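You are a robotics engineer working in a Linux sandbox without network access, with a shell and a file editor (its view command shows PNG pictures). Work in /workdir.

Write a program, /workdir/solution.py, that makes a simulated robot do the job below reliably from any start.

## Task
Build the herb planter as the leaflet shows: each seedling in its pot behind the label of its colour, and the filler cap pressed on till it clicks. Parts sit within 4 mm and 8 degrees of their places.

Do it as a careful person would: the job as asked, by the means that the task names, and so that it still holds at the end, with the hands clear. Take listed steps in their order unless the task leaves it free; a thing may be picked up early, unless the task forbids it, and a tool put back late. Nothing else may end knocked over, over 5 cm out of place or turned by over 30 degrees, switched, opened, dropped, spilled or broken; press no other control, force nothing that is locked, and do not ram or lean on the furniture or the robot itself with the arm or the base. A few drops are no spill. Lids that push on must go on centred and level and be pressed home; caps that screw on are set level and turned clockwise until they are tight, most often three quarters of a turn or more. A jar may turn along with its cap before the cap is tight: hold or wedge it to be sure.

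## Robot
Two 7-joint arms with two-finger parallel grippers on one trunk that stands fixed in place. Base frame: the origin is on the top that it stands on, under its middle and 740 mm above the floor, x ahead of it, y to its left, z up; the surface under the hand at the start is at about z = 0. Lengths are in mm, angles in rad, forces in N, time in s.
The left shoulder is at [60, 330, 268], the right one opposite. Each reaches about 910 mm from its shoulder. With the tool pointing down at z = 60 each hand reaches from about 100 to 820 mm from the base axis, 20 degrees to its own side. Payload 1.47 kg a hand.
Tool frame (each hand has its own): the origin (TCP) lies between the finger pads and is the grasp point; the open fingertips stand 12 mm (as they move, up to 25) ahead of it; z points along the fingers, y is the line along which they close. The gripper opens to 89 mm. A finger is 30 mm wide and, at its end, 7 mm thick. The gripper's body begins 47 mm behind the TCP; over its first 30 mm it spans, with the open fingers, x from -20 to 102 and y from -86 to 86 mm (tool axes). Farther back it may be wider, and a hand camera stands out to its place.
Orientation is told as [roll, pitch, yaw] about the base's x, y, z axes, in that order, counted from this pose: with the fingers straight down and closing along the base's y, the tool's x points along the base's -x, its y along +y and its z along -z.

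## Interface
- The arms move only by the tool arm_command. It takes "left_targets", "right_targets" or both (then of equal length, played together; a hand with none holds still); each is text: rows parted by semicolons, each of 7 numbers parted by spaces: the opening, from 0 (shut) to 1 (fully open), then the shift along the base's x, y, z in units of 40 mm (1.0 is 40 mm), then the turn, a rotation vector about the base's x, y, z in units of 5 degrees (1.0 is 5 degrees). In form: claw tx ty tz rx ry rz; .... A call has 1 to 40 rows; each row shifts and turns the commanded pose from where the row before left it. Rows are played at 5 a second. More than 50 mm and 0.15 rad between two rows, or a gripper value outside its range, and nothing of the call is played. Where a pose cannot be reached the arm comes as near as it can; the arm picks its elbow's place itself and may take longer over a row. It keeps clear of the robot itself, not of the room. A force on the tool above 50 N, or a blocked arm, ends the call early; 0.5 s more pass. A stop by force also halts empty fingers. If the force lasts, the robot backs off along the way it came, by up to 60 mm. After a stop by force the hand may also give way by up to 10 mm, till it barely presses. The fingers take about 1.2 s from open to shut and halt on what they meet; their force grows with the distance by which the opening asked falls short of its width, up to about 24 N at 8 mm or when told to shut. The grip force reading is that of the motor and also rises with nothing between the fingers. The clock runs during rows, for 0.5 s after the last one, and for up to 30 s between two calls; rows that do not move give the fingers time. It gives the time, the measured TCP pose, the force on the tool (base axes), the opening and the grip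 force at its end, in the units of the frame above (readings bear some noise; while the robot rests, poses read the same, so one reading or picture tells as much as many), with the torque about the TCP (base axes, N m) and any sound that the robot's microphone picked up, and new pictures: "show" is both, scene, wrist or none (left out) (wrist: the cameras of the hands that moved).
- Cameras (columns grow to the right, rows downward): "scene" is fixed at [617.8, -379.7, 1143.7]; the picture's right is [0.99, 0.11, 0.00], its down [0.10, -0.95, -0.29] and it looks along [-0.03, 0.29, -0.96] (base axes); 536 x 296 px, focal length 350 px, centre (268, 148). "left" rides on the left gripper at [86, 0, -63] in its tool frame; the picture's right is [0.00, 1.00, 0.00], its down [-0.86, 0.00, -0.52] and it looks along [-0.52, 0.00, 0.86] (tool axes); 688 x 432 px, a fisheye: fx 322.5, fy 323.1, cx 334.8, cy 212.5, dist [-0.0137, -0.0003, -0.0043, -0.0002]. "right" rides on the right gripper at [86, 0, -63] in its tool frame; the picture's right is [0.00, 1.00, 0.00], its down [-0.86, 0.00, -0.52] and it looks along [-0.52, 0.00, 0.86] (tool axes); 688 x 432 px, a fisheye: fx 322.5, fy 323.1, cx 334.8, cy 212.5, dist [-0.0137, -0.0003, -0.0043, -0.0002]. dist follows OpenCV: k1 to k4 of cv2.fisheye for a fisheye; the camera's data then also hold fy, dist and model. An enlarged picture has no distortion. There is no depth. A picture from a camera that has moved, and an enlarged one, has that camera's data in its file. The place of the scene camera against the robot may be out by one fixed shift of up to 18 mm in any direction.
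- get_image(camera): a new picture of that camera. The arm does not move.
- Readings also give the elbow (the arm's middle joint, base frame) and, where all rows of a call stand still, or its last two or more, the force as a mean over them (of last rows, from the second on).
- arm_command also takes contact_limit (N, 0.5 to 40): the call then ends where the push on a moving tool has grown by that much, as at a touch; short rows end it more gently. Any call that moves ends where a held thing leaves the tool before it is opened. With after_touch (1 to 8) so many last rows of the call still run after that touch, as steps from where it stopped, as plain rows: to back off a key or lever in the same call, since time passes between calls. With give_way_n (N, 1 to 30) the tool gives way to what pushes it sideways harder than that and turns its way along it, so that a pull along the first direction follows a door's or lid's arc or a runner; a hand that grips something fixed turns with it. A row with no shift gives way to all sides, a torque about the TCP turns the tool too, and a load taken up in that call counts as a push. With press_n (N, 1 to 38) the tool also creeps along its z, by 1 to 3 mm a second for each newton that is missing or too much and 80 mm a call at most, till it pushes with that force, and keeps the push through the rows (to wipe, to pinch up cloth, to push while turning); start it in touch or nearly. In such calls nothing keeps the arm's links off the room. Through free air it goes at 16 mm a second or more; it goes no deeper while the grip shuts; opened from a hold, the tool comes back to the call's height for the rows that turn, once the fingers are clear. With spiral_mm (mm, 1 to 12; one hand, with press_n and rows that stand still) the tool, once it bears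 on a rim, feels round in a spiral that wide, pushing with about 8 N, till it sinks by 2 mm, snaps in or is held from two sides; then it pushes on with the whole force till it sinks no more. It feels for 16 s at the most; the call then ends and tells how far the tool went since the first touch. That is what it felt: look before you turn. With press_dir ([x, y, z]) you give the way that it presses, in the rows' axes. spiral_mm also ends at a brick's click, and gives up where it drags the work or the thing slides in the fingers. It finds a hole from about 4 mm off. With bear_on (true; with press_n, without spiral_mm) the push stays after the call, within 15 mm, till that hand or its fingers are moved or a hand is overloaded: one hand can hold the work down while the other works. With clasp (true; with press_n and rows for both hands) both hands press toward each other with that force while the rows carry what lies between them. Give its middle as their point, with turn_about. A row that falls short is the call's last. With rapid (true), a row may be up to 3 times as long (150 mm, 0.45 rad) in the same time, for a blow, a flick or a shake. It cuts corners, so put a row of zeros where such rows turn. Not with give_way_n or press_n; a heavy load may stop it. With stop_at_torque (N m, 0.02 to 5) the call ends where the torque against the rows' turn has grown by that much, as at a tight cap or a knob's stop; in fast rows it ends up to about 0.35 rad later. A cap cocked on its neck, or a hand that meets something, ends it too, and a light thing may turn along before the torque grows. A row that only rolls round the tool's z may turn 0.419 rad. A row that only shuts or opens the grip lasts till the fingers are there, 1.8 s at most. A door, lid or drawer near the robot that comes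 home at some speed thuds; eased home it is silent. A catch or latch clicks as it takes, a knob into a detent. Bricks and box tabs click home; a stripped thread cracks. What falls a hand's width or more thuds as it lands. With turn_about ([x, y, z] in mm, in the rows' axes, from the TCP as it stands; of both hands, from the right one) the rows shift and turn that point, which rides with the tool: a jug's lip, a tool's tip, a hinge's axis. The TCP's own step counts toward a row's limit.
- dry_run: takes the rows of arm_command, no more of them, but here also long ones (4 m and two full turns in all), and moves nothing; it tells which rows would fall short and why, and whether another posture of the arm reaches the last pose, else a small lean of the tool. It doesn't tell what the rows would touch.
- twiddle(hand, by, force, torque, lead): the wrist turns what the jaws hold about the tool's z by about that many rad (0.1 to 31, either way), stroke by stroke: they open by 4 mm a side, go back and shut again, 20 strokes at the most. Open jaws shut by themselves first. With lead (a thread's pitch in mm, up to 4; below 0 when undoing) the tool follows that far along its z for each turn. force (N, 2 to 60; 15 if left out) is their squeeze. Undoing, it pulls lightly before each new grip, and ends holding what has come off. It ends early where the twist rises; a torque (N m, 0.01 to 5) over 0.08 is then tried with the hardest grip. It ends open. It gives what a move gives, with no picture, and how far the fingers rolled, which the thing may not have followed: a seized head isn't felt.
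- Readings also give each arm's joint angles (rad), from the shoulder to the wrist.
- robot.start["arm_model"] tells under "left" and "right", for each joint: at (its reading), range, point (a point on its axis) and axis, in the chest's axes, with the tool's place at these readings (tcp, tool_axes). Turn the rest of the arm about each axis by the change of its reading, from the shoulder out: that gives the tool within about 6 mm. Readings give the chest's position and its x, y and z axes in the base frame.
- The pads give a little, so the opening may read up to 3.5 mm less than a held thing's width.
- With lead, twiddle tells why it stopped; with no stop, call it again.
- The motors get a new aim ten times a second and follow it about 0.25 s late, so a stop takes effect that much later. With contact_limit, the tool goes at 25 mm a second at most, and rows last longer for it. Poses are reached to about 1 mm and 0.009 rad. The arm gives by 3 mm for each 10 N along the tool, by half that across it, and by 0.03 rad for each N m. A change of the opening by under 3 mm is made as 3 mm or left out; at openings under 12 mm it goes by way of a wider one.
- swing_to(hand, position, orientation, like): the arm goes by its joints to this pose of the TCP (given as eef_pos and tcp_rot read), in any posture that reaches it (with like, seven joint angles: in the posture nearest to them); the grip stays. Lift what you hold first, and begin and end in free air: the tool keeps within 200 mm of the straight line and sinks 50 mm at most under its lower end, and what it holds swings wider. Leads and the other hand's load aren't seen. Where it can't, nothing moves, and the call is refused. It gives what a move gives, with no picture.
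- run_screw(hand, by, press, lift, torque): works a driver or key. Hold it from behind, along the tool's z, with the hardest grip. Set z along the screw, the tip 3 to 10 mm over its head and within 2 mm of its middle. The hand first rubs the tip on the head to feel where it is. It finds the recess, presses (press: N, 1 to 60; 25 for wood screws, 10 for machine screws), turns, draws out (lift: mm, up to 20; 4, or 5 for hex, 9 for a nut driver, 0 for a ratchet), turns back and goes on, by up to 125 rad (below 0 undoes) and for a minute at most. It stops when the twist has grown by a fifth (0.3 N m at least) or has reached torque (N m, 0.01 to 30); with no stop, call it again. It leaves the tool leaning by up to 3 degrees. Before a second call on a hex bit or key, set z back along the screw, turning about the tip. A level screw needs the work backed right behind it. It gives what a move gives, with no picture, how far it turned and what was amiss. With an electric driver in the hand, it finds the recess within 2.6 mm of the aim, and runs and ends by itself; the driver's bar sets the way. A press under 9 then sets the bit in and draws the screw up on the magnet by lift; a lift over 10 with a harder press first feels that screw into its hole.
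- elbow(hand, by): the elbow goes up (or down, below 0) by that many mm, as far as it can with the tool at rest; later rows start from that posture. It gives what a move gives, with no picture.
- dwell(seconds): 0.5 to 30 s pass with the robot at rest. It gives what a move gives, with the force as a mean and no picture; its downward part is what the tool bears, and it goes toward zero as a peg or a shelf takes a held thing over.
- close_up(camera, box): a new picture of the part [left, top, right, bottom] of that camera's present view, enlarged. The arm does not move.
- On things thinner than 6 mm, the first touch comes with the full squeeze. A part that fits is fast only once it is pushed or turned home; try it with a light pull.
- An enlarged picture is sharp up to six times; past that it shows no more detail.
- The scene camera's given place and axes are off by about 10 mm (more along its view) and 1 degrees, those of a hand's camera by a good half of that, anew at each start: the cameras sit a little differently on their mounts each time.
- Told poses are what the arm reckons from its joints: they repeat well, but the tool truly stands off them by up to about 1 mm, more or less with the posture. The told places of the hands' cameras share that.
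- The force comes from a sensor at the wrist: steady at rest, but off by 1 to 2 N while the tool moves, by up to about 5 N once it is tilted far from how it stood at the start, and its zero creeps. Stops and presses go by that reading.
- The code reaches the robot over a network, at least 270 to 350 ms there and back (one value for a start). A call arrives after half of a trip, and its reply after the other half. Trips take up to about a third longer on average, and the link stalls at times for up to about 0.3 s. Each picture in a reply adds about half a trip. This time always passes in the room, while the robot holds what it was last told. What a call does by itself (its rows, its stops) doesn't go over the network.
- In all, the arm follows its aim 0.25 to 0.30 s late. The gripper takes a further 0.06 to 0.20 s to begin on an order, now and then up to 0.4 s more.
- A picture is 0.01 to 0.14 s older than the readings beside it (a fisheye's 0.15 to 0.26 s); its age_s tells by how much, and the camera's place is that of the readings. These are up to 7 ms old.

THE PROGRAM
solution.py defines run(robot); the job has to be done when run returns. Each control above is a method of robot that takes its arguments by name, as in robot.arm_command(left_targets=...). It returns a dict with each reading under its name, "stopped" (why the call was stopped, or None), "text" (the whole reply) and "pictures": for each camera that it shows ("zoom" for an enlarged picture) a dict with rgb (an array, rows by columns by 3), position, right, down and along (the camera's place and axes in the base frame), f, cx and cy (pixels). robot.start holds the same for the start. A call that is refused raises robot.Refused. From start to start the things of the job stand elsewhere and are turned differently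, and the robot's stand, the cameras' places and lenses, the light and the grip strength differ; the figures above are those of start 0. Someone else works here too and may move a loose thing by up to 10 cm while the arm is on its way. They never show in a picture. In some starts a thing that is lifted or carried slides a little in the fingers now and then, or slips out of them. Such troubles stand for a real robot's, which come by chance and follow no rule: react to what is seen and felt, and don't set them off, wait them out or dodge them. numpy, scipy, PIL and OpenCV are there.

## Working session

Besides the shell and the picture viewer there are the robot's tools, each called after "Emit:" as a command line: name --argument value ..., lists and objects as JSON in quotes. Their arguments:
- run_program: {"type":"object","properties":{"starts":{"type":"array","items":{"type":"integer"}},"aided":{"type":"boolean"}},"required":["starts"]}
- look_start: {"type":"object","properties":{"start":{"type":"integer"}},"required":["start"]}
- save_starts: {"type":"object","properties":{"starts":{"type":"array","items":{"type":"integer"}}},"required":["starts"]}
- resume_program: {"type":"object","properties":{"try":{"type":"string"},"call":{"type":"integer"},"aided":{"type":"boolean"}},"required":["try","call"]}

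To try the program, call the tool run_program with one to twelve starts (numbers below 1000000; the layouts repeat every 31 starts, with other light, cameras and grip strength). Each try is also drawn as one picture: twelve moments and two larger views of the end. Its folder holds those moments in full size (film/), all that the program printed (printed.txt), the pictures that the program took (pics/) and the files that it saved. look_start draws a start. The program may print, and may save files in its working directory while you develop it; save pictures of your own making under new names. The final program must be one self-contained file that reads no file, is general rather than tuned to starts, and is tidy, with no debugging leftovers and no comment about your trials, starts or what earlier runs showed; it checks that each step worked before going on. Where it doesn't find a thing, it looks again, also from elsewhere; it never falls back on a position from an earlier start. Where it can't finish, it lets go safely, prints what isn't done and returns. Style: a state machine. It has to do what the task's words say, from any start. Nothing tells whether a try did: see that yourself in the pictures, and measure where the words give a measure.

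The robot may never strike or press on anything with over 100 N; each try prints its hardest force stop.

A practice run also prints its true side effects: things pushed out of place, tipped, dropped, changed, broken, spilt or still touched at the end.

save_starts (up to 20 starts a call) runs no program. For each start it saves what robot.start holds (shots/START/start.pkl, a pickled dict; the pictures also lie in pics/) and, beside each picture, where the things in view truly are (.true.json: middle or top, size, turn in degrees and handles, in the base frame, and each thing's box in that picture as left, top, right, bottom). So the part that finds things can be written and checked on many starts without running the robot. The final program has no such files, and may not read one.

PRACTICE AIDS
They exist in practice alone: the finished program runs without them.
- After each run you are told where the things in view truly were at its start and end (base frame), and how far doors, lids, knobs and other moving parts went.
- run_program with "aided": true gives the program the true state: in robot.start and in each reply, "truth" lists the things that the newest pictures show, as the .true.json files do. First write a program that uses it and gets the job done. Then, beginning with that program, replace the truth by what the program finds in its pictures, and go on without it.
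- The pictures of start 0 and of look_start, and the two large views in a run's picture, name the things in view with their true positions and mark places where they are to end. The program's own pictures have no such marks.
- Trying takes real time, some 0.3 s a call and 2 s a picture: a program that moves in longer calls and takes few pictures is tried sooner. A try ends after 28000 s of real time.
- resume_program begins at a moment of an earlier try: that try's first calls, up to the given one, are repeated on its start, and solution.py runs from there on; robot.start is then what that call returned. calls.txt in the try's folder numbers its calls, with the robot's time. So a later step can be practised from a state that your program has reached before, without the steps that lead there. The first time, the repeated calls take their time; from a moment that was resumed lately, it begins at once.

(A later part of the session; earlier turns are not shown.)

View /tmp/m1.png

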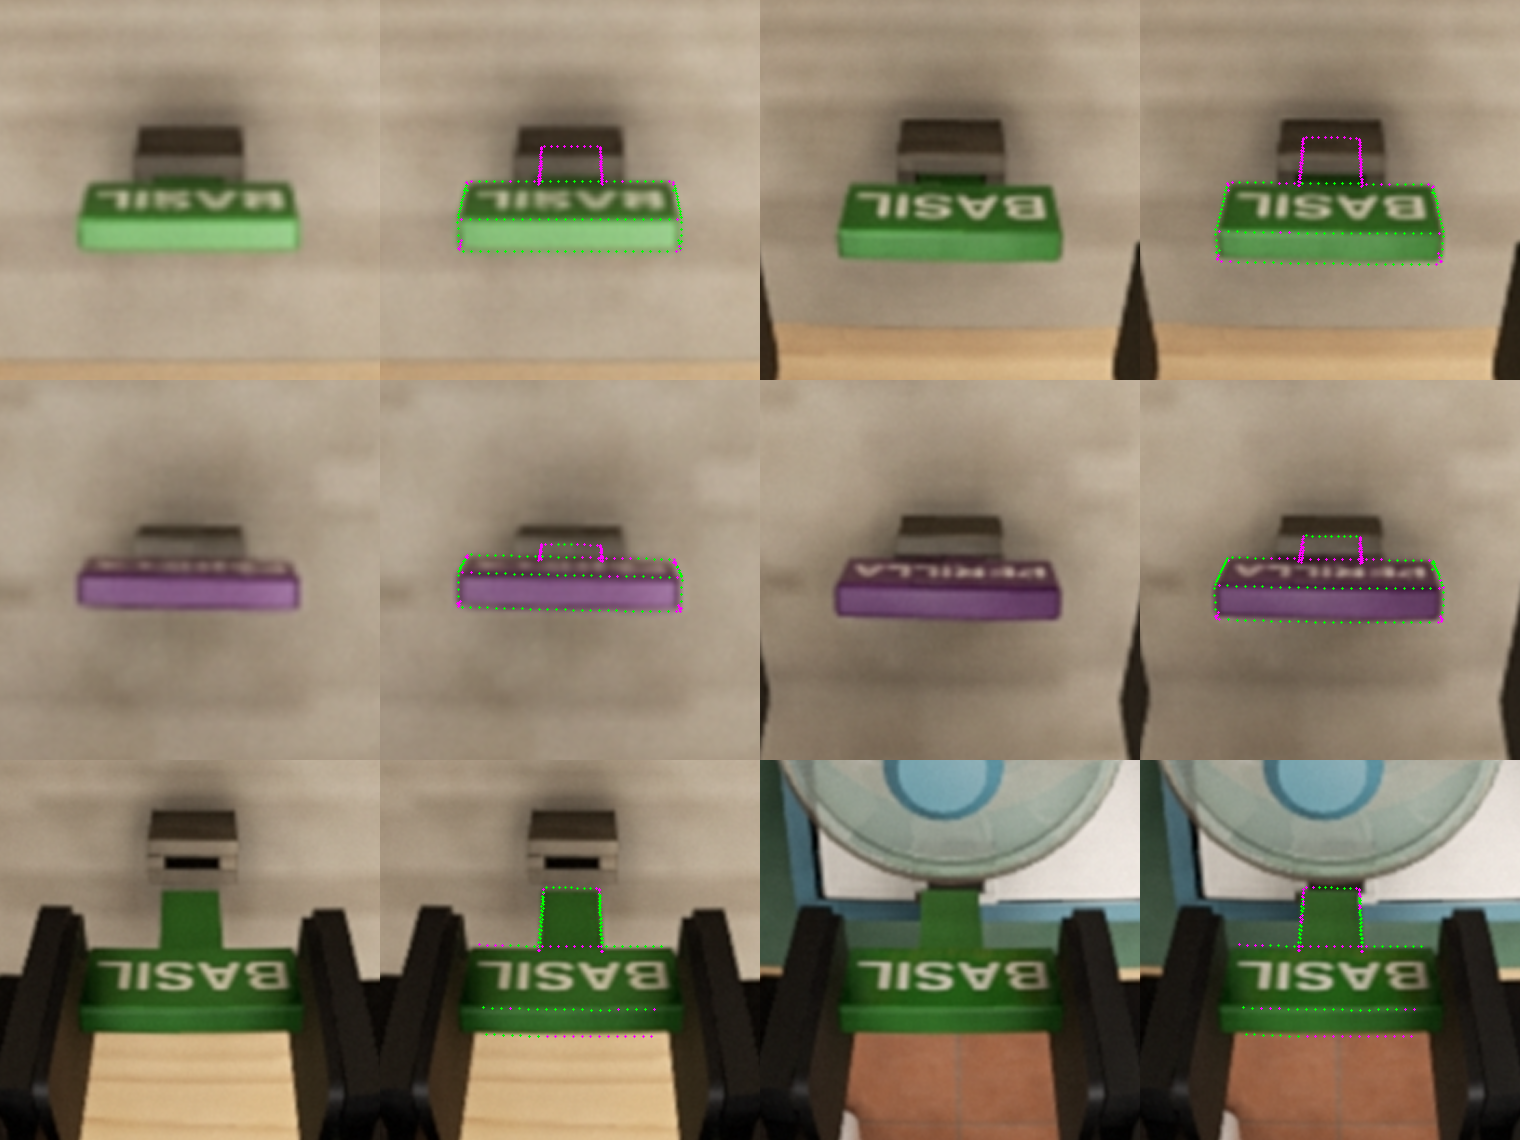

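```bash
cd /workdir/dev && ls && wc -l src/* && cat mk.sh && cat src/10_geometry.py src/20_arm.py
```

```text
a1.py
a2.py
a3.py
a4.py
a5.py
a6.py
ba.py
cam0.py
deck11.pkl
e1.py
e2.py
e3.py
e4.py
fit0.py
harness.py
held.py
kin0.py
lib0.py
logs.py
mk.sh
mont.py
off.py
sol.py
src
t1.py
t2.py
t3.py
t4.py
t5.py
t6.py
t7.py
t8.py
x_probe.py
   61 src/10_geometry.py
  142 src/20_arm.py
  105 src/30_shapes.py
  163 src/35_parts.py
  284 src/40_view.py
  221 src/50_room.py
   88 src/60_plan.py
  519 src/70_job.py
 1583 total
#!/bin/bash
cd /workdir/dev; cat src/*.py > sol.py
if [ "$1" = dev ]; then cat sol.py $2 harness.py > ../solution.py; fi
if [ "$1" = final ]; then grep -v '^ *note(' sol.py > ../solution.py; fi
printf '\nnote = lambda *a: None\ntruth_of = lambda p: ""\ntruth_in_hand = lambda *a: ""\npr = lambda T: ""\n' >> sol.py
"""Builds the herb planter of the leaflet.

The wrist camera finds every part by its colour and measures it by fitting a model of its edges. The trough goes
on to the work mat; the other parts follow in the leaflet's order, each measured again in the fingers just above
its seat and checked by a picture once it is let go. Lengths are in mm and angles in degrees; poses are 4 x 4 frames.
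"""
from dataclasses import dataclass, field
from functools import cached_property

import cv2
import numpy as np
from numpy.linalg import inv, norm
from scipy.ndimage import binary_erosion, gaussian_filter1d
from scipy.spatial.transform import Rotation


# ---------------------------------------------------------------------------------------------------- frames

def frame(position=(0, 0, 0), axes=np.eye(3)):
    pose = np.eye(4)
    pose[:3, :3], pose[:3, 3] = axes, position
    return pose


def shift(x=0.0, y=0.0, z=0.0):
    return frame((x, y, z))


def spin(x=0.0, y=0.0, z=0.0):
    """The frame turned by this rotation vector."""
    return frame(axes=Rotation.from_rotvec((x, y, z), degrees=True).as_matrix())


def carried(pose, points):
    """Points of a frame (or of a stack of frames), in the frame's parent."""
    return np.asarray(points) @ np.swapaxes(pose[..., :3, :3], -1, -2) + pose[..., None, :3, 3]


def turn_between(start, goal):
    return Rotation.from_matrix(goal[:3, :3] @ start[:3, :3].T).as_rotvec(degrees=True)


def angle_between(a, b):
    return np.degrees(np.arctan2(norm(np.cross(a, b)), np.dot(a, b)))


def tilt_of(pose):
    return angle_between(pose[:3, 2], (0, 0, 1))


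def distance(a, b):
    return norm(a[:3, 3] - b[:3, 3])


def box_surface(low, high, step):
    """Points on the faces of a box."""
    counts = np.ceil((np.array(high) - low) / step).astype(int) + 1
    index = np.indices(counts).reshape(3, -1).T
    on_face = ((index == 0) | (index == counts - 1)).any(axis=1)
    return low + index[on_face] / (counts - 1) * (np.array(high) - low)


# ---------------------------------------------------------------------------------------------------- the arms

FULL_OPENING = 89.0
WRIST_BEHIND_TCP = 270.0
HAND_DOWN = np.diag([-1.0, 1.0, -1.0, 1.0])
CAMERA_MOUNT = shift(86, 0, -63) @ spin(y=-31.14) @ spin(z=90)


def tool_pose(position, yaw, lean=0.0):
    """The hand pointing down, turned by yaw; a positive lean lowers its camera."""
    return frame(position) @ spin(z=yaw) @ spin(y=-lean) @ HAND_DOWN


def aimed_at(target, reach, yaw, lean):
    """The pose of the hand from which its camera looks at the target from that far."""
    camera = tool_pose((0, 0, 0), yaw, lean) @ CAMERA_MOUNT
    return tool_pose(np.array(target) - reach * camera[:3, 2] - camera[:3, 3], yaw, lean)


def fingertip(opening):
    """How far the fingertips stand ahead of the TCP."""
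    return np.interp(opening, (0, 15, 30, 45, 60, 89), (24.6, 25.3, 25.0, 23.5, 21.2, 12.4))


def finger_pieces(opening):
    """Pads, ribs and links of both fingers, as point sets in the tool frame."""
    tip, half = fingertip(opening), opening / 2
    one = [box_surface((-16, half, tip - 40), (16, half + 7, tip), 4),
           box_surface((-8, half + 7, tip - 40), (8, half + 12, tip - 8), 5),
           box_surface((-16, half, -50), (16, half + 26, tip - 40), 8),
           box_surface((-16, 0, -77), (16, half + 43, -42), 10)]
    return one + [piece * (1, -1, 1) for piece in one]


def hand_points(*openings):
    body = [box_surface((-20, -50, -105), (104, 50, -47), 12), box_surface((-48, -62, -260), (48, 62, -77), 16)]
    return np.vstack(body + [piece for opening in openings for piece in finger_pieces(opening)])


class Arm:
    """One arm with its gripper and wrist camera."""

    def __init__(self, robot, side):
        self.robot, self.side, self.sounds = robot, side, []
        self.take_in(robot.start)
        chest = frame(robot.start['chest position'], np.array(robot.start['chest axes']).T)
        self.shoulder = carried(chest, robot.start['arm_model'][side]['point'])[1]
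        self.asked = min(self.width, FULL_OPENING)
        self.mount_error, self.white_balance = np.eye(4), np.ones(3)
        self.calibrated = False

    def take_in(self, reading):
        axes = Rotation.from_euler('xyz', reading[self.side + '_tcp_rot']).as_matrix()
        self.reading, self.pose = reading, frame(reading[self.side + '_eef_pos'], axes) @ HAND_DOWN
        if reading.get('heard'):
            self.sounds.append(str(reading['heard']))

    @property
    def width(self):
        return self.reading[self.side + '_gripper_width']

    @property
    def force(self):
        return np.array(self.reading[self.side + '_contact_force'])

    def posture(self, pose):
        """The wrist's distance and bearing from the shoulder, and the tool's twist (0 to 360) against that bearing."""
        wrist = pose[:3, 3] - WRIST_BEHIND_TCP * pose[:3, 2] - self.shoulder
        bearing = np.degrees(np.arctan2(wrist[1], wrist[0]))
        axes = (pose @ HAND_DOWN)[:3, :3]
        yaw = np.degrees(np.arctan2(axes[1, 0] - axes[0, 1], axes[0, 0] + axes[1, 1]))
        return norm(wrist), bearing, (yaw - bearing) % 360

    def strain(self, pose):
        """0 for a comfortable pose, growing toward the ends of the arm's reach and the wrist's roll."""
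        reach, _, twist = self.posture(pose)
        if not (215 < reach < 712 and 14 < twist < 346):
            return np.inf
        return max(0, reach - 660) / 15 + max(0, 300 - reach) / 30 + (abs(twist - 180) / 150) ** 4

    def track(self, start, goal):
        """Poses on the straight way from start to goal, with the wrist rolling the way round that it can."""
        ends = []
        for pose in (start, goal):
            yaw = sum(self.posture(pose)[1:])
            ends.append(np.r_[pose[:3, 3], yaw, turn_between(HAND_DOWN, spin(z=-yaw) @ pose)])
        change = ends[1] - ends[0]
        count = int(max(norm(change[:3]) / 30, (abs(change[3]) + norm(change[4:])) / 7)) + 2
        return [frame(e[:3]) @ spin(z=e[3]) @ spin(*e[4:]) @ HAND_DOWN for e in np.linspace(*ends, count)]

    def rows(self, poses, step=40.0, turn_step=8.0):
        """Rows of arm_command through these poses; a repeated pose gives a row that stands still."""
        rows = []
        for start, goal in zip(poses, poses[1:]):
            move, turn = goal[:3, 3] - start[:3, 3], turn_between(start, goal)
            count = int(max(norm(move) / step, norm(turn) / turn_step)) + 1
            row = np.r_[self.asked / FULL_OPENING, move / count / 40, turn / count / 5]
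            rows += [' '.join(f'{value:.5f}' for value in row)] * count
        return rows

    def play(self, rows, **options):
        """Plays the rows; tells why they were stopped, or None."""
        for first in range(0, len(rows), 40):
            targets = {self.side + '_targets': '; '.join(rows[first:first + 40])}
            self.take_in(self.robot.arm_command(**targets, **options))
            if self.reading['stopped']:
                return self.reading['stopped']
        return None

    def follow(self, poses, step=40.0, **options):
        return self.play(self.rows([self.pose, *poses], step), **options)

    def set_opening(self, opening):
        self.asked = float(np.clip(opening, 0, FULL_OPENING))
        self.follow([self.pose] * 2)

    def can_follow(self, poses):
        """Whether the arm can go through these poses from where it is."""
        poses = [self.pose, *poses]
        sparse = poses[::len(poses) // 36 + 1] + poses[-1:]
        try:
            reply = self.robot.dry_run(**{self.side + '_targets': '; '.join(self.rows(sparse, 1000, 170))})
        except self.robot.Refused:
            return False
        return 'every row is in reach' in reply['text']

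    def swing_to(self, pose):
        """Goes by the joints to this pose, with the elbow up and the wrist in the middle of its roll."""
        _, bearing, twist = self.posture(pose)
        sign = 1 if self.side == 'right' else -1
        like = [sign * np.radians(bearing), 0, 0, 1.9, 0, 1.3, sign * np.radians(180 - twist)]
        orientation = Rotation.from_matrix((pose @ HAND_DOWN)[:3, :3]).as_euler('xyz')
        self.take_in(self.robot.swing_to(hand=self.side, position=pose[:3, 3].tolist(),
                                         orientation=orientation.tolist(), like=[float(q) for q in like]))

    def push_down(self, force, **options):
        self.follow([self.pose] * 5, press_n=force, press_dir=[0, 0, -1], **options)

    def picture(self):
        return self.robot.get_image(camera=self.side)['pictures'][self.side]
```

```bash
cd /workdir/dev && cat src/30_shapes.py src/35_parts.py
```

```text
# ---------------------------------------------------------------------------------------------------- shapes

COLOURS = {  # ranges of hue (degrees), saturation and brightness (0 to 1)
    'clay': ((2, 25), (0.36, 1), (0.12, 1)),
    'red': ((-18, 14), (0.25, 1), (0.15, 1)),
    'yellow': ((45, 75), (0.16, 1), (0.25, 1)),
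    'green': ((78, 128), (0.25, 1), (0.10, 1)),
    'teal': ((170, 212), (0.14, 1), (0.08, 1)),
    'blue': ((198, 245), (0.20, 1), (0.12, 1)),
    'purple': ((265, 338), (0.14, 1), (0.08, 1)),
    'soil': ((-180, 180), (0, 1), (0, 0.40)),
    'white': ((-180, 180), (0, 0.085), (0.5, 1)),
    'pale': ((-180, 180), (0, 0.22), (0.3, 1)),
    'mat': ((100, 170), (0.10, 0.55), (0.15, 0.9)),
}
MATERIALS = ['air', 'glass', 'plain', *COLOURS]
OPAQUE = MATERIALS.index('plain')


class Shape:
    """A part's solid as a grid of coloured cells, and the edges that it shows. Its origin is the middle of its foot."""

    def __init__(self, length, width, height):
        self.size = np.array([length, width, height], float)
        self.cell, self.edge_step = (1.0, 3.0) if length > 100 else (0.5, 1.5)
        self.corner = self.size * (-0.5, -0.5, 0) - 2 * self.cell
        self.cells = np.zeros(np.ceil(self.size / self.cell).astype(int) + 4, np.uint8)
        index = np.indices(self.cells.shape, sparse=True)
        self.x, self.y, self.z = (start + (i + 0.5) * self.cell for start, i in zip(self.corner, index))
        self.creases, self.flanks = [], []

    def line(self, start, end):
        """Points of a straight edge, each followed by the edge's direction."""
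        way = np.subtract(end, start)
        count = int(norm(way) / self.edge_step) + 1
        return np.c_[start + (np.arange(count)[:, None] + 0.5) / count * way, np.tile(way / norm(way), (count, 1))]

    def ring(self, radius, z, x=0, y=0):
        angle = np.linspace(0, 2 * np.pi, int(max(20, 2 * np.pi * radius / self.edge_step)), endpoint=False)
        cos, sin = np.cos(angle), np.sin(angle)
        self.creases.append(np.c_[x + radius * cos, y + radius * sin, 0 * cos + z, -sin, cos, 0 * cos])
        return self

    def turned(self, material, profile, x=0, y=0, rounded=(), edged=True):
        """Adds a round piece from (radius, z) pairs; those listed in rounded show no crease. Air cuts away."""
        radii, heights = np.array(profile, float).T
        inside = np.hypot(self.x - x, self.y - y) < np.interp(self.z, heights, radii, left=0, right=0)
        self.cells[inside] = MATERIALS.index(material)
        for i, (radius, z) in enumerate(profile if edged else ()):
            if i not in rounded:
                self.ring(radius, z, x, y)
            if i and material != 'air' and z - heights[i - 1] > 3:
                self.flanks.append((x, y, radii[i - 1], heights[i - 1], radius, z))
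        return self

    def block(self, material, length, width, bottom, top, x=0, y=0, edges=('bottom', 'upright', 'top')):
        inside = (abs(self.x - x) < length / 2) & (abs(self.y - y) < width / 2) & (self.z > bottom) & (self.z < top)
        self.cells[inside] = MATERIALS.index(material)
        corners = [(x + i * length / 2, y + j * width / 2) for i, j in ((1, 1), (-1, 1), (-1, -1), (1, -1))]
        for a, b in zip(corners, corners[1:] + corners[:1]):
            ends = {'bottom': ((*a, bottom), (*b, bottom)), 'upright': ((*a, bottom), (*a, top)),
                    'top': ((*a, top), (*b, top))}
            self.creases += [self.line(*ends[name]) for name in edges]
        return self

    def edges(self, eye):
        """Points and directions of all creases, and of the round pieces' outlines as seen from the eye."""
        edges = list(self.creases)
        for x, y, r0, z0, r1, z1 in self.flanks:
            bearing = np.arctan2(eye[1] - y, eye[0] - x)
            cosine = (r0 + (r1 - r0) * (eye[2] - z0) / (z1 - z0)) / max(np.hypot(eye[0] - x, eye[1] - y), 1e-6)
            for angle in bearing + np.arccos(cosine) * np.array([-1, 1]) if abs(cosine) < 1 else ():
                cos, sin = np.cos(angle), np.sin(angle)
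                edges.append(self.line((x + r0 * cos, y + r0 * sin, z0), (x + r1 * cos, y + r1 * sin, z1)))
        return np.vstack(edges)

    @cached_property
    def core(self):
        return binary_erosion(self.cells > 0)

    def hides(self, points, eye):
        """Which of these points lie behind the shape itself."""
        rays = (eye - points) / norm(eye - points, axis=1, keepdims=True)
        steps = self.cell * np.r_[1.2:12:1.5, 13:90:3]
        index = ((points[:, None] + rays[:, None] * steps[:, None] - self.corner) / self.cell).astype(int)
        index = np.clip(index, 0, np.array(self.cells.shape) - 1)
        return self.core[index[..., 0], index[..., 1], index[..., 2]].any(axis=1)

    @cached_property
    def surface(self):
        """Points all over the shape in random order, each followed by its material's number."""
        solid = self.cells > 0
        index = np.random.default_rng(0).permutation(np.argwhere(solid & ~binary_erosion(solid)))
        return np.c_[self.corner + (index + 0.5) * self.cell, self.cells[tuple(index.T)]]

    @cached_property
    def skin(self):
        """A few points of the surface for each of its colours."""
        found = {name: self.surface[self.surface[:, 3] == MATERIALS.index(name), :3][:300] for name in COLOURS}
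        return {name: points for name, points in found.items() if len(points)}

    def bulk(self, count):
        return self.surface[:count, :3]


# ---------------------------------------------------------------------------------------------------- the parts

HERBS = {'green': -95, 'purple': -25, 'yellow': 45}  # the leaflet's order, with each herb's place along the deck
POT_ROW, LABEL_ROW = 14, -37
FILLER, GAUGE_HOLE = (104, -22), (104, 26)
LEDGE, DECK_TOP = 42.0, 6.0
LEANS = (0, 10, -10, 20, -20, 30, -30, 45, -45)
SIDE_LEANS = (45, -45, 60, -60, 90, -90, 115, -115, 135, -135)


def trough_shape():
    shape = Shape(272, 112, 48.6).block('teal', 272, 112, 0, 48.6)
    shape.block('air', 260, 100, LEDGE, 48.6, edges=('bottom', 'top'))
    shape.block('air', 250, 90, 4, LEDGE, edges=('top',))
    return shape.block('plain', 250, 90, 0, 4, edges=())


def deck_shape():
    shape = Shape(258, 98, 20).block('white', 258, 98, 0, DECK_TOP)
    for x in HERBS.values():
        shape.turned('air', [(21, 0), (21, DECK_TOP)], x, POT_ROW)
        shape.block('plain', 19, 10, DECK_TOP, 20, x, LABEL_ROW, edges=('top',))
        shape.block('air', 13, 4, 0, 20, x, LABEL_ROW, edges=('top',))
    for place, outer, inner in ((FILLER, 11.7, 8.8), (GAUGE_HOLE, 8.6, 5.5)):
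        shape.turned('plain', [(outer, DECK_TOP), (outer, 18.4)], *place)
        shape.turned('air', [(inner, 0), (inner, 17.4), (inner + 1, 18.4)], *place, rounded=(0, 2))
    return shape


def pot_shape():
    shape = Shape(49, 49, 40).turned('clay', [(18, 0), (20, 2), (20, 26), (24.5, 26), (24.5, 40)], rounded=(0, 2))
    return shape.turned('air', [(17, 4), (17, 38), (19, 40)], rounded=(0,))


def seedling_shape(colour):
    shape = Shape(32, 32, 68).turned('soil', [(13.5, 0), (16, 12), (16, 44.5), (14.5, 46)], rounded=(1, 3))
    return shape.turned(colour, [(3, 50), (10, 55), (11, 61), (7, 67)], edged=False)


def cloche_shape():
    shape = Shape(56, 56, 80).turned('glass', [(27.4, 0), (27.4, 54), (22, 61), (7, 66)], rounded=(2, 3))
    return shape.turned('teal', [(7, 66), (7, 78), (5, 80)], rounded=(2,))


def label_shape(colour):
    return Shape(38, 6, 42).block('plain', 12, 3, 0, 24, edges=('bottom', 'upright')).block(colour, 38, 6, 24, 42)


def gauge_shape():
    shape = Shape(15, 15, 76).turned('plain', [(5, 0.5), (5, 40)], rounded=(1,))
    shape.turned('pale', [(7.5, 40), (7.5, 75)])
    return shape.turned('red', [(7.5, 42), (7.5, 54)])


def cap_shape():
    shape = Shape(26, 26, 19).turned('blue', [(6.8, 0), (8.3, 1.5), (8.3, 8)], rounded=(1, 2))
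    return shape.turned('blue', [(13, 8), (13, 16.5), (10.5, 19)], rounded=(2,))


@dataclass
class Grip:
    """A way to hold a part: the tool's pose in the part's frame, the part's width there, and the openings to ask for."""
    pose: np.ndarray
    width: float
    wide: float
    shut: float
    cost: float


def grips(width, floor, waist=None, depth=12.0, place=np.eye(4), leans=LEANS, play=16.0, squeeze=None, cost=0.0):
    """Grips across this width, leaning about the line along which the fingers close.

    From above, the fingers come down to the part's height floor. For a part that lies on its side they hold it at
    the height waist and reach past its axis by depth. Without a squeeze they are told to shut.
    """
    tips = []
    for lean in leans:
        sin = np.sin(np.radians(lean))
        tips.append((lean, 10 * sin, floor + 14 * abs(sin), abs(lean) / 20))
    for lean in SIDE_LEANS if waist else ():
        sin, cos = np.sin(np.radians(lean)), np.cos(np.radians(lean))
        tips.append((lean, np.sign(sin) * (depth - 14 * abs(cos)), waist - 11 * abs(sin) * np.sign(round(cos, 3)), 3))
    return [Grip(place @ tool_pose((x, 0, z), 0, lean) @ shift(z=-fingertip(width)), width, width + play,
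                 width - squeeze if squeeze else 0.0, cost + extra) for lean, x, z, extra in tips]


@dataclass
class Rest:
    """A way in which a part may stand or lie, how far a guess at it may be off, and how unlikely it is."""
    pose: np.ndarray
    spread: tuple
    doubt: float


def rests(shape, tipped, yaws=(0,), sway=0.7, doubt=0.0):
    pose = shift(z=-carried(tipped, shape.bulk(3000))[:, 2].min()) @ tipped
    off = 3 + 0.025 * shape.size[0]
    turn = np.ptp(yaws) / len(yaws) / 2 + 0.01
    return [Rest(spin(z=yaw) @ pose, (off, off, 5, sway, sway, turn), doubt) for yaw in yaws]


@dataclass(eq=False)
class Kind:
    """A sort of part. mark is the colour by which it is found; turns are the yaws that leave it looking the same."""
    name: str
    shape: Shape
    mark: str
    turns: range
    grips: list
    rests: list
    count: int = 1


def catalogue():
    half, full, flip = range(0, 180, 15), range(0, 360, 15), range(0, 360, 180)

    def round_kind(name, shape, mark, holds, tipped, count=1):
        poses = rests(shape, spin()) + rests(shape, spin(), sway=8, doubt=0.03)
        for tip in tipped:
            poses += rests(shape, spin(y=tip), full[::2] if tip < 180 else (0,), sway=2, doubt=0.05)
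        return Kind(name, shape, mark, full, holds, poses, count)

    trough, deck = trough_shape(), deck_shape()
    wall, web = shift(y=-50.5), shift((HERBS['purple'] + HERBS['yellow']) / 2, POT_ROW)
    by_wall = [grip for yaw in flip for grip in grips(11, 8, place=wall @ spin(z=yaw), leans=(0,), play=25)]
    by_web = [grip for yaw in (90, 270) for floor, cost in ((-5, 0), (1.5, 3))
              for grip in grips(28, floor, place=web @ spin(z=yaw), leans=(0,), play=30, cost=cost)]
    by_knob_or_glass = grips(14, 66, play=20) + grips(56, 32, 36, cost=1.0)
    kinds = [Kind('trough', trough, 'teal', flip, by_wall, rests(trough, spin(), half, sway=2.5)),
             Kind('deck', deck, 'white', range(1), by_web, rests(deck, spin(), full, sway=2.5)),
             round_kind('pot', pot_shape(), 'clay', grips(49, 28.5, 33), (80, 180), count=3),
             round_kind('cloche', cloche_shape(), 'teal', by_knob_or_glass, (90,), count=3),
             round_kind('gauge', gauge_shape(), 'red', grips(15, 54, 60, 6, play=20), (90,)),
             round_kind('cap', cap_shape(), 'blue', grips(26, 9.3, 13, 9), (54, 90, 180))]
    for colour in HERBS:
        seedling, label = seedling_shape(colour), label_shape(colour)
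        kinds.append(round_kind(colour + ' seedling', seedling, colour, grips(32, 34, 32, squeeze=3.0), (90,)))
        kinds.append(Kind(colour + ' label', label, colour, flip, grips(38, 27, 33, 2, place=spin(z=90)),
                          rests(label, spin(), half) + rests(label, spin(x=87), full, sway=2, doubt=0.05)))
    return {kind.name: kind for kind in kinds}


@dataclass
class Step:
    """One part of the leaflet: its seat in the frame of what carries it, and how deep that lies under its mouth."""
    kind: Kind
    carrier: Kind
    seat: np.ndarray
    depth: float
    part: 'Part' = None
    tries: int = 0


def leaflet(kinds):
    deck = kinds['deck']
    steps = [Step(kinds['trough'], None, np.eye(4), 0), Step(deck, kinds['trough'], shift(z=LEDGE), 6.6)]
    steps += [Step(kinds['pot'], deck, shift(x, POT_ROW, -20), 26) for x in HERBS.values()]
    steps += [Step(kinds[colour + ' seedling'], deck, shift(x, POT_ROW, -16), 36) for colour, x in HERBS.items()]
    steps += [Step(kinds['cloche'], deck, shift(x, POT_ROW, DECK_TOP), 14) for x in HERBS.values()]
    steps += [Step(kinds[colour + ' label'], deck, shift(x, LABEL_ROW, DECK_TOP), 14) for colour, x in HERBS.items()]
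    return steps + [Step(kinds['gauge'], deck, shift(*GAUGE_HOLE, -21.7), 40), Step(kinds['cap'], deck, shift(*FILLER, 10.4), 8)]
```

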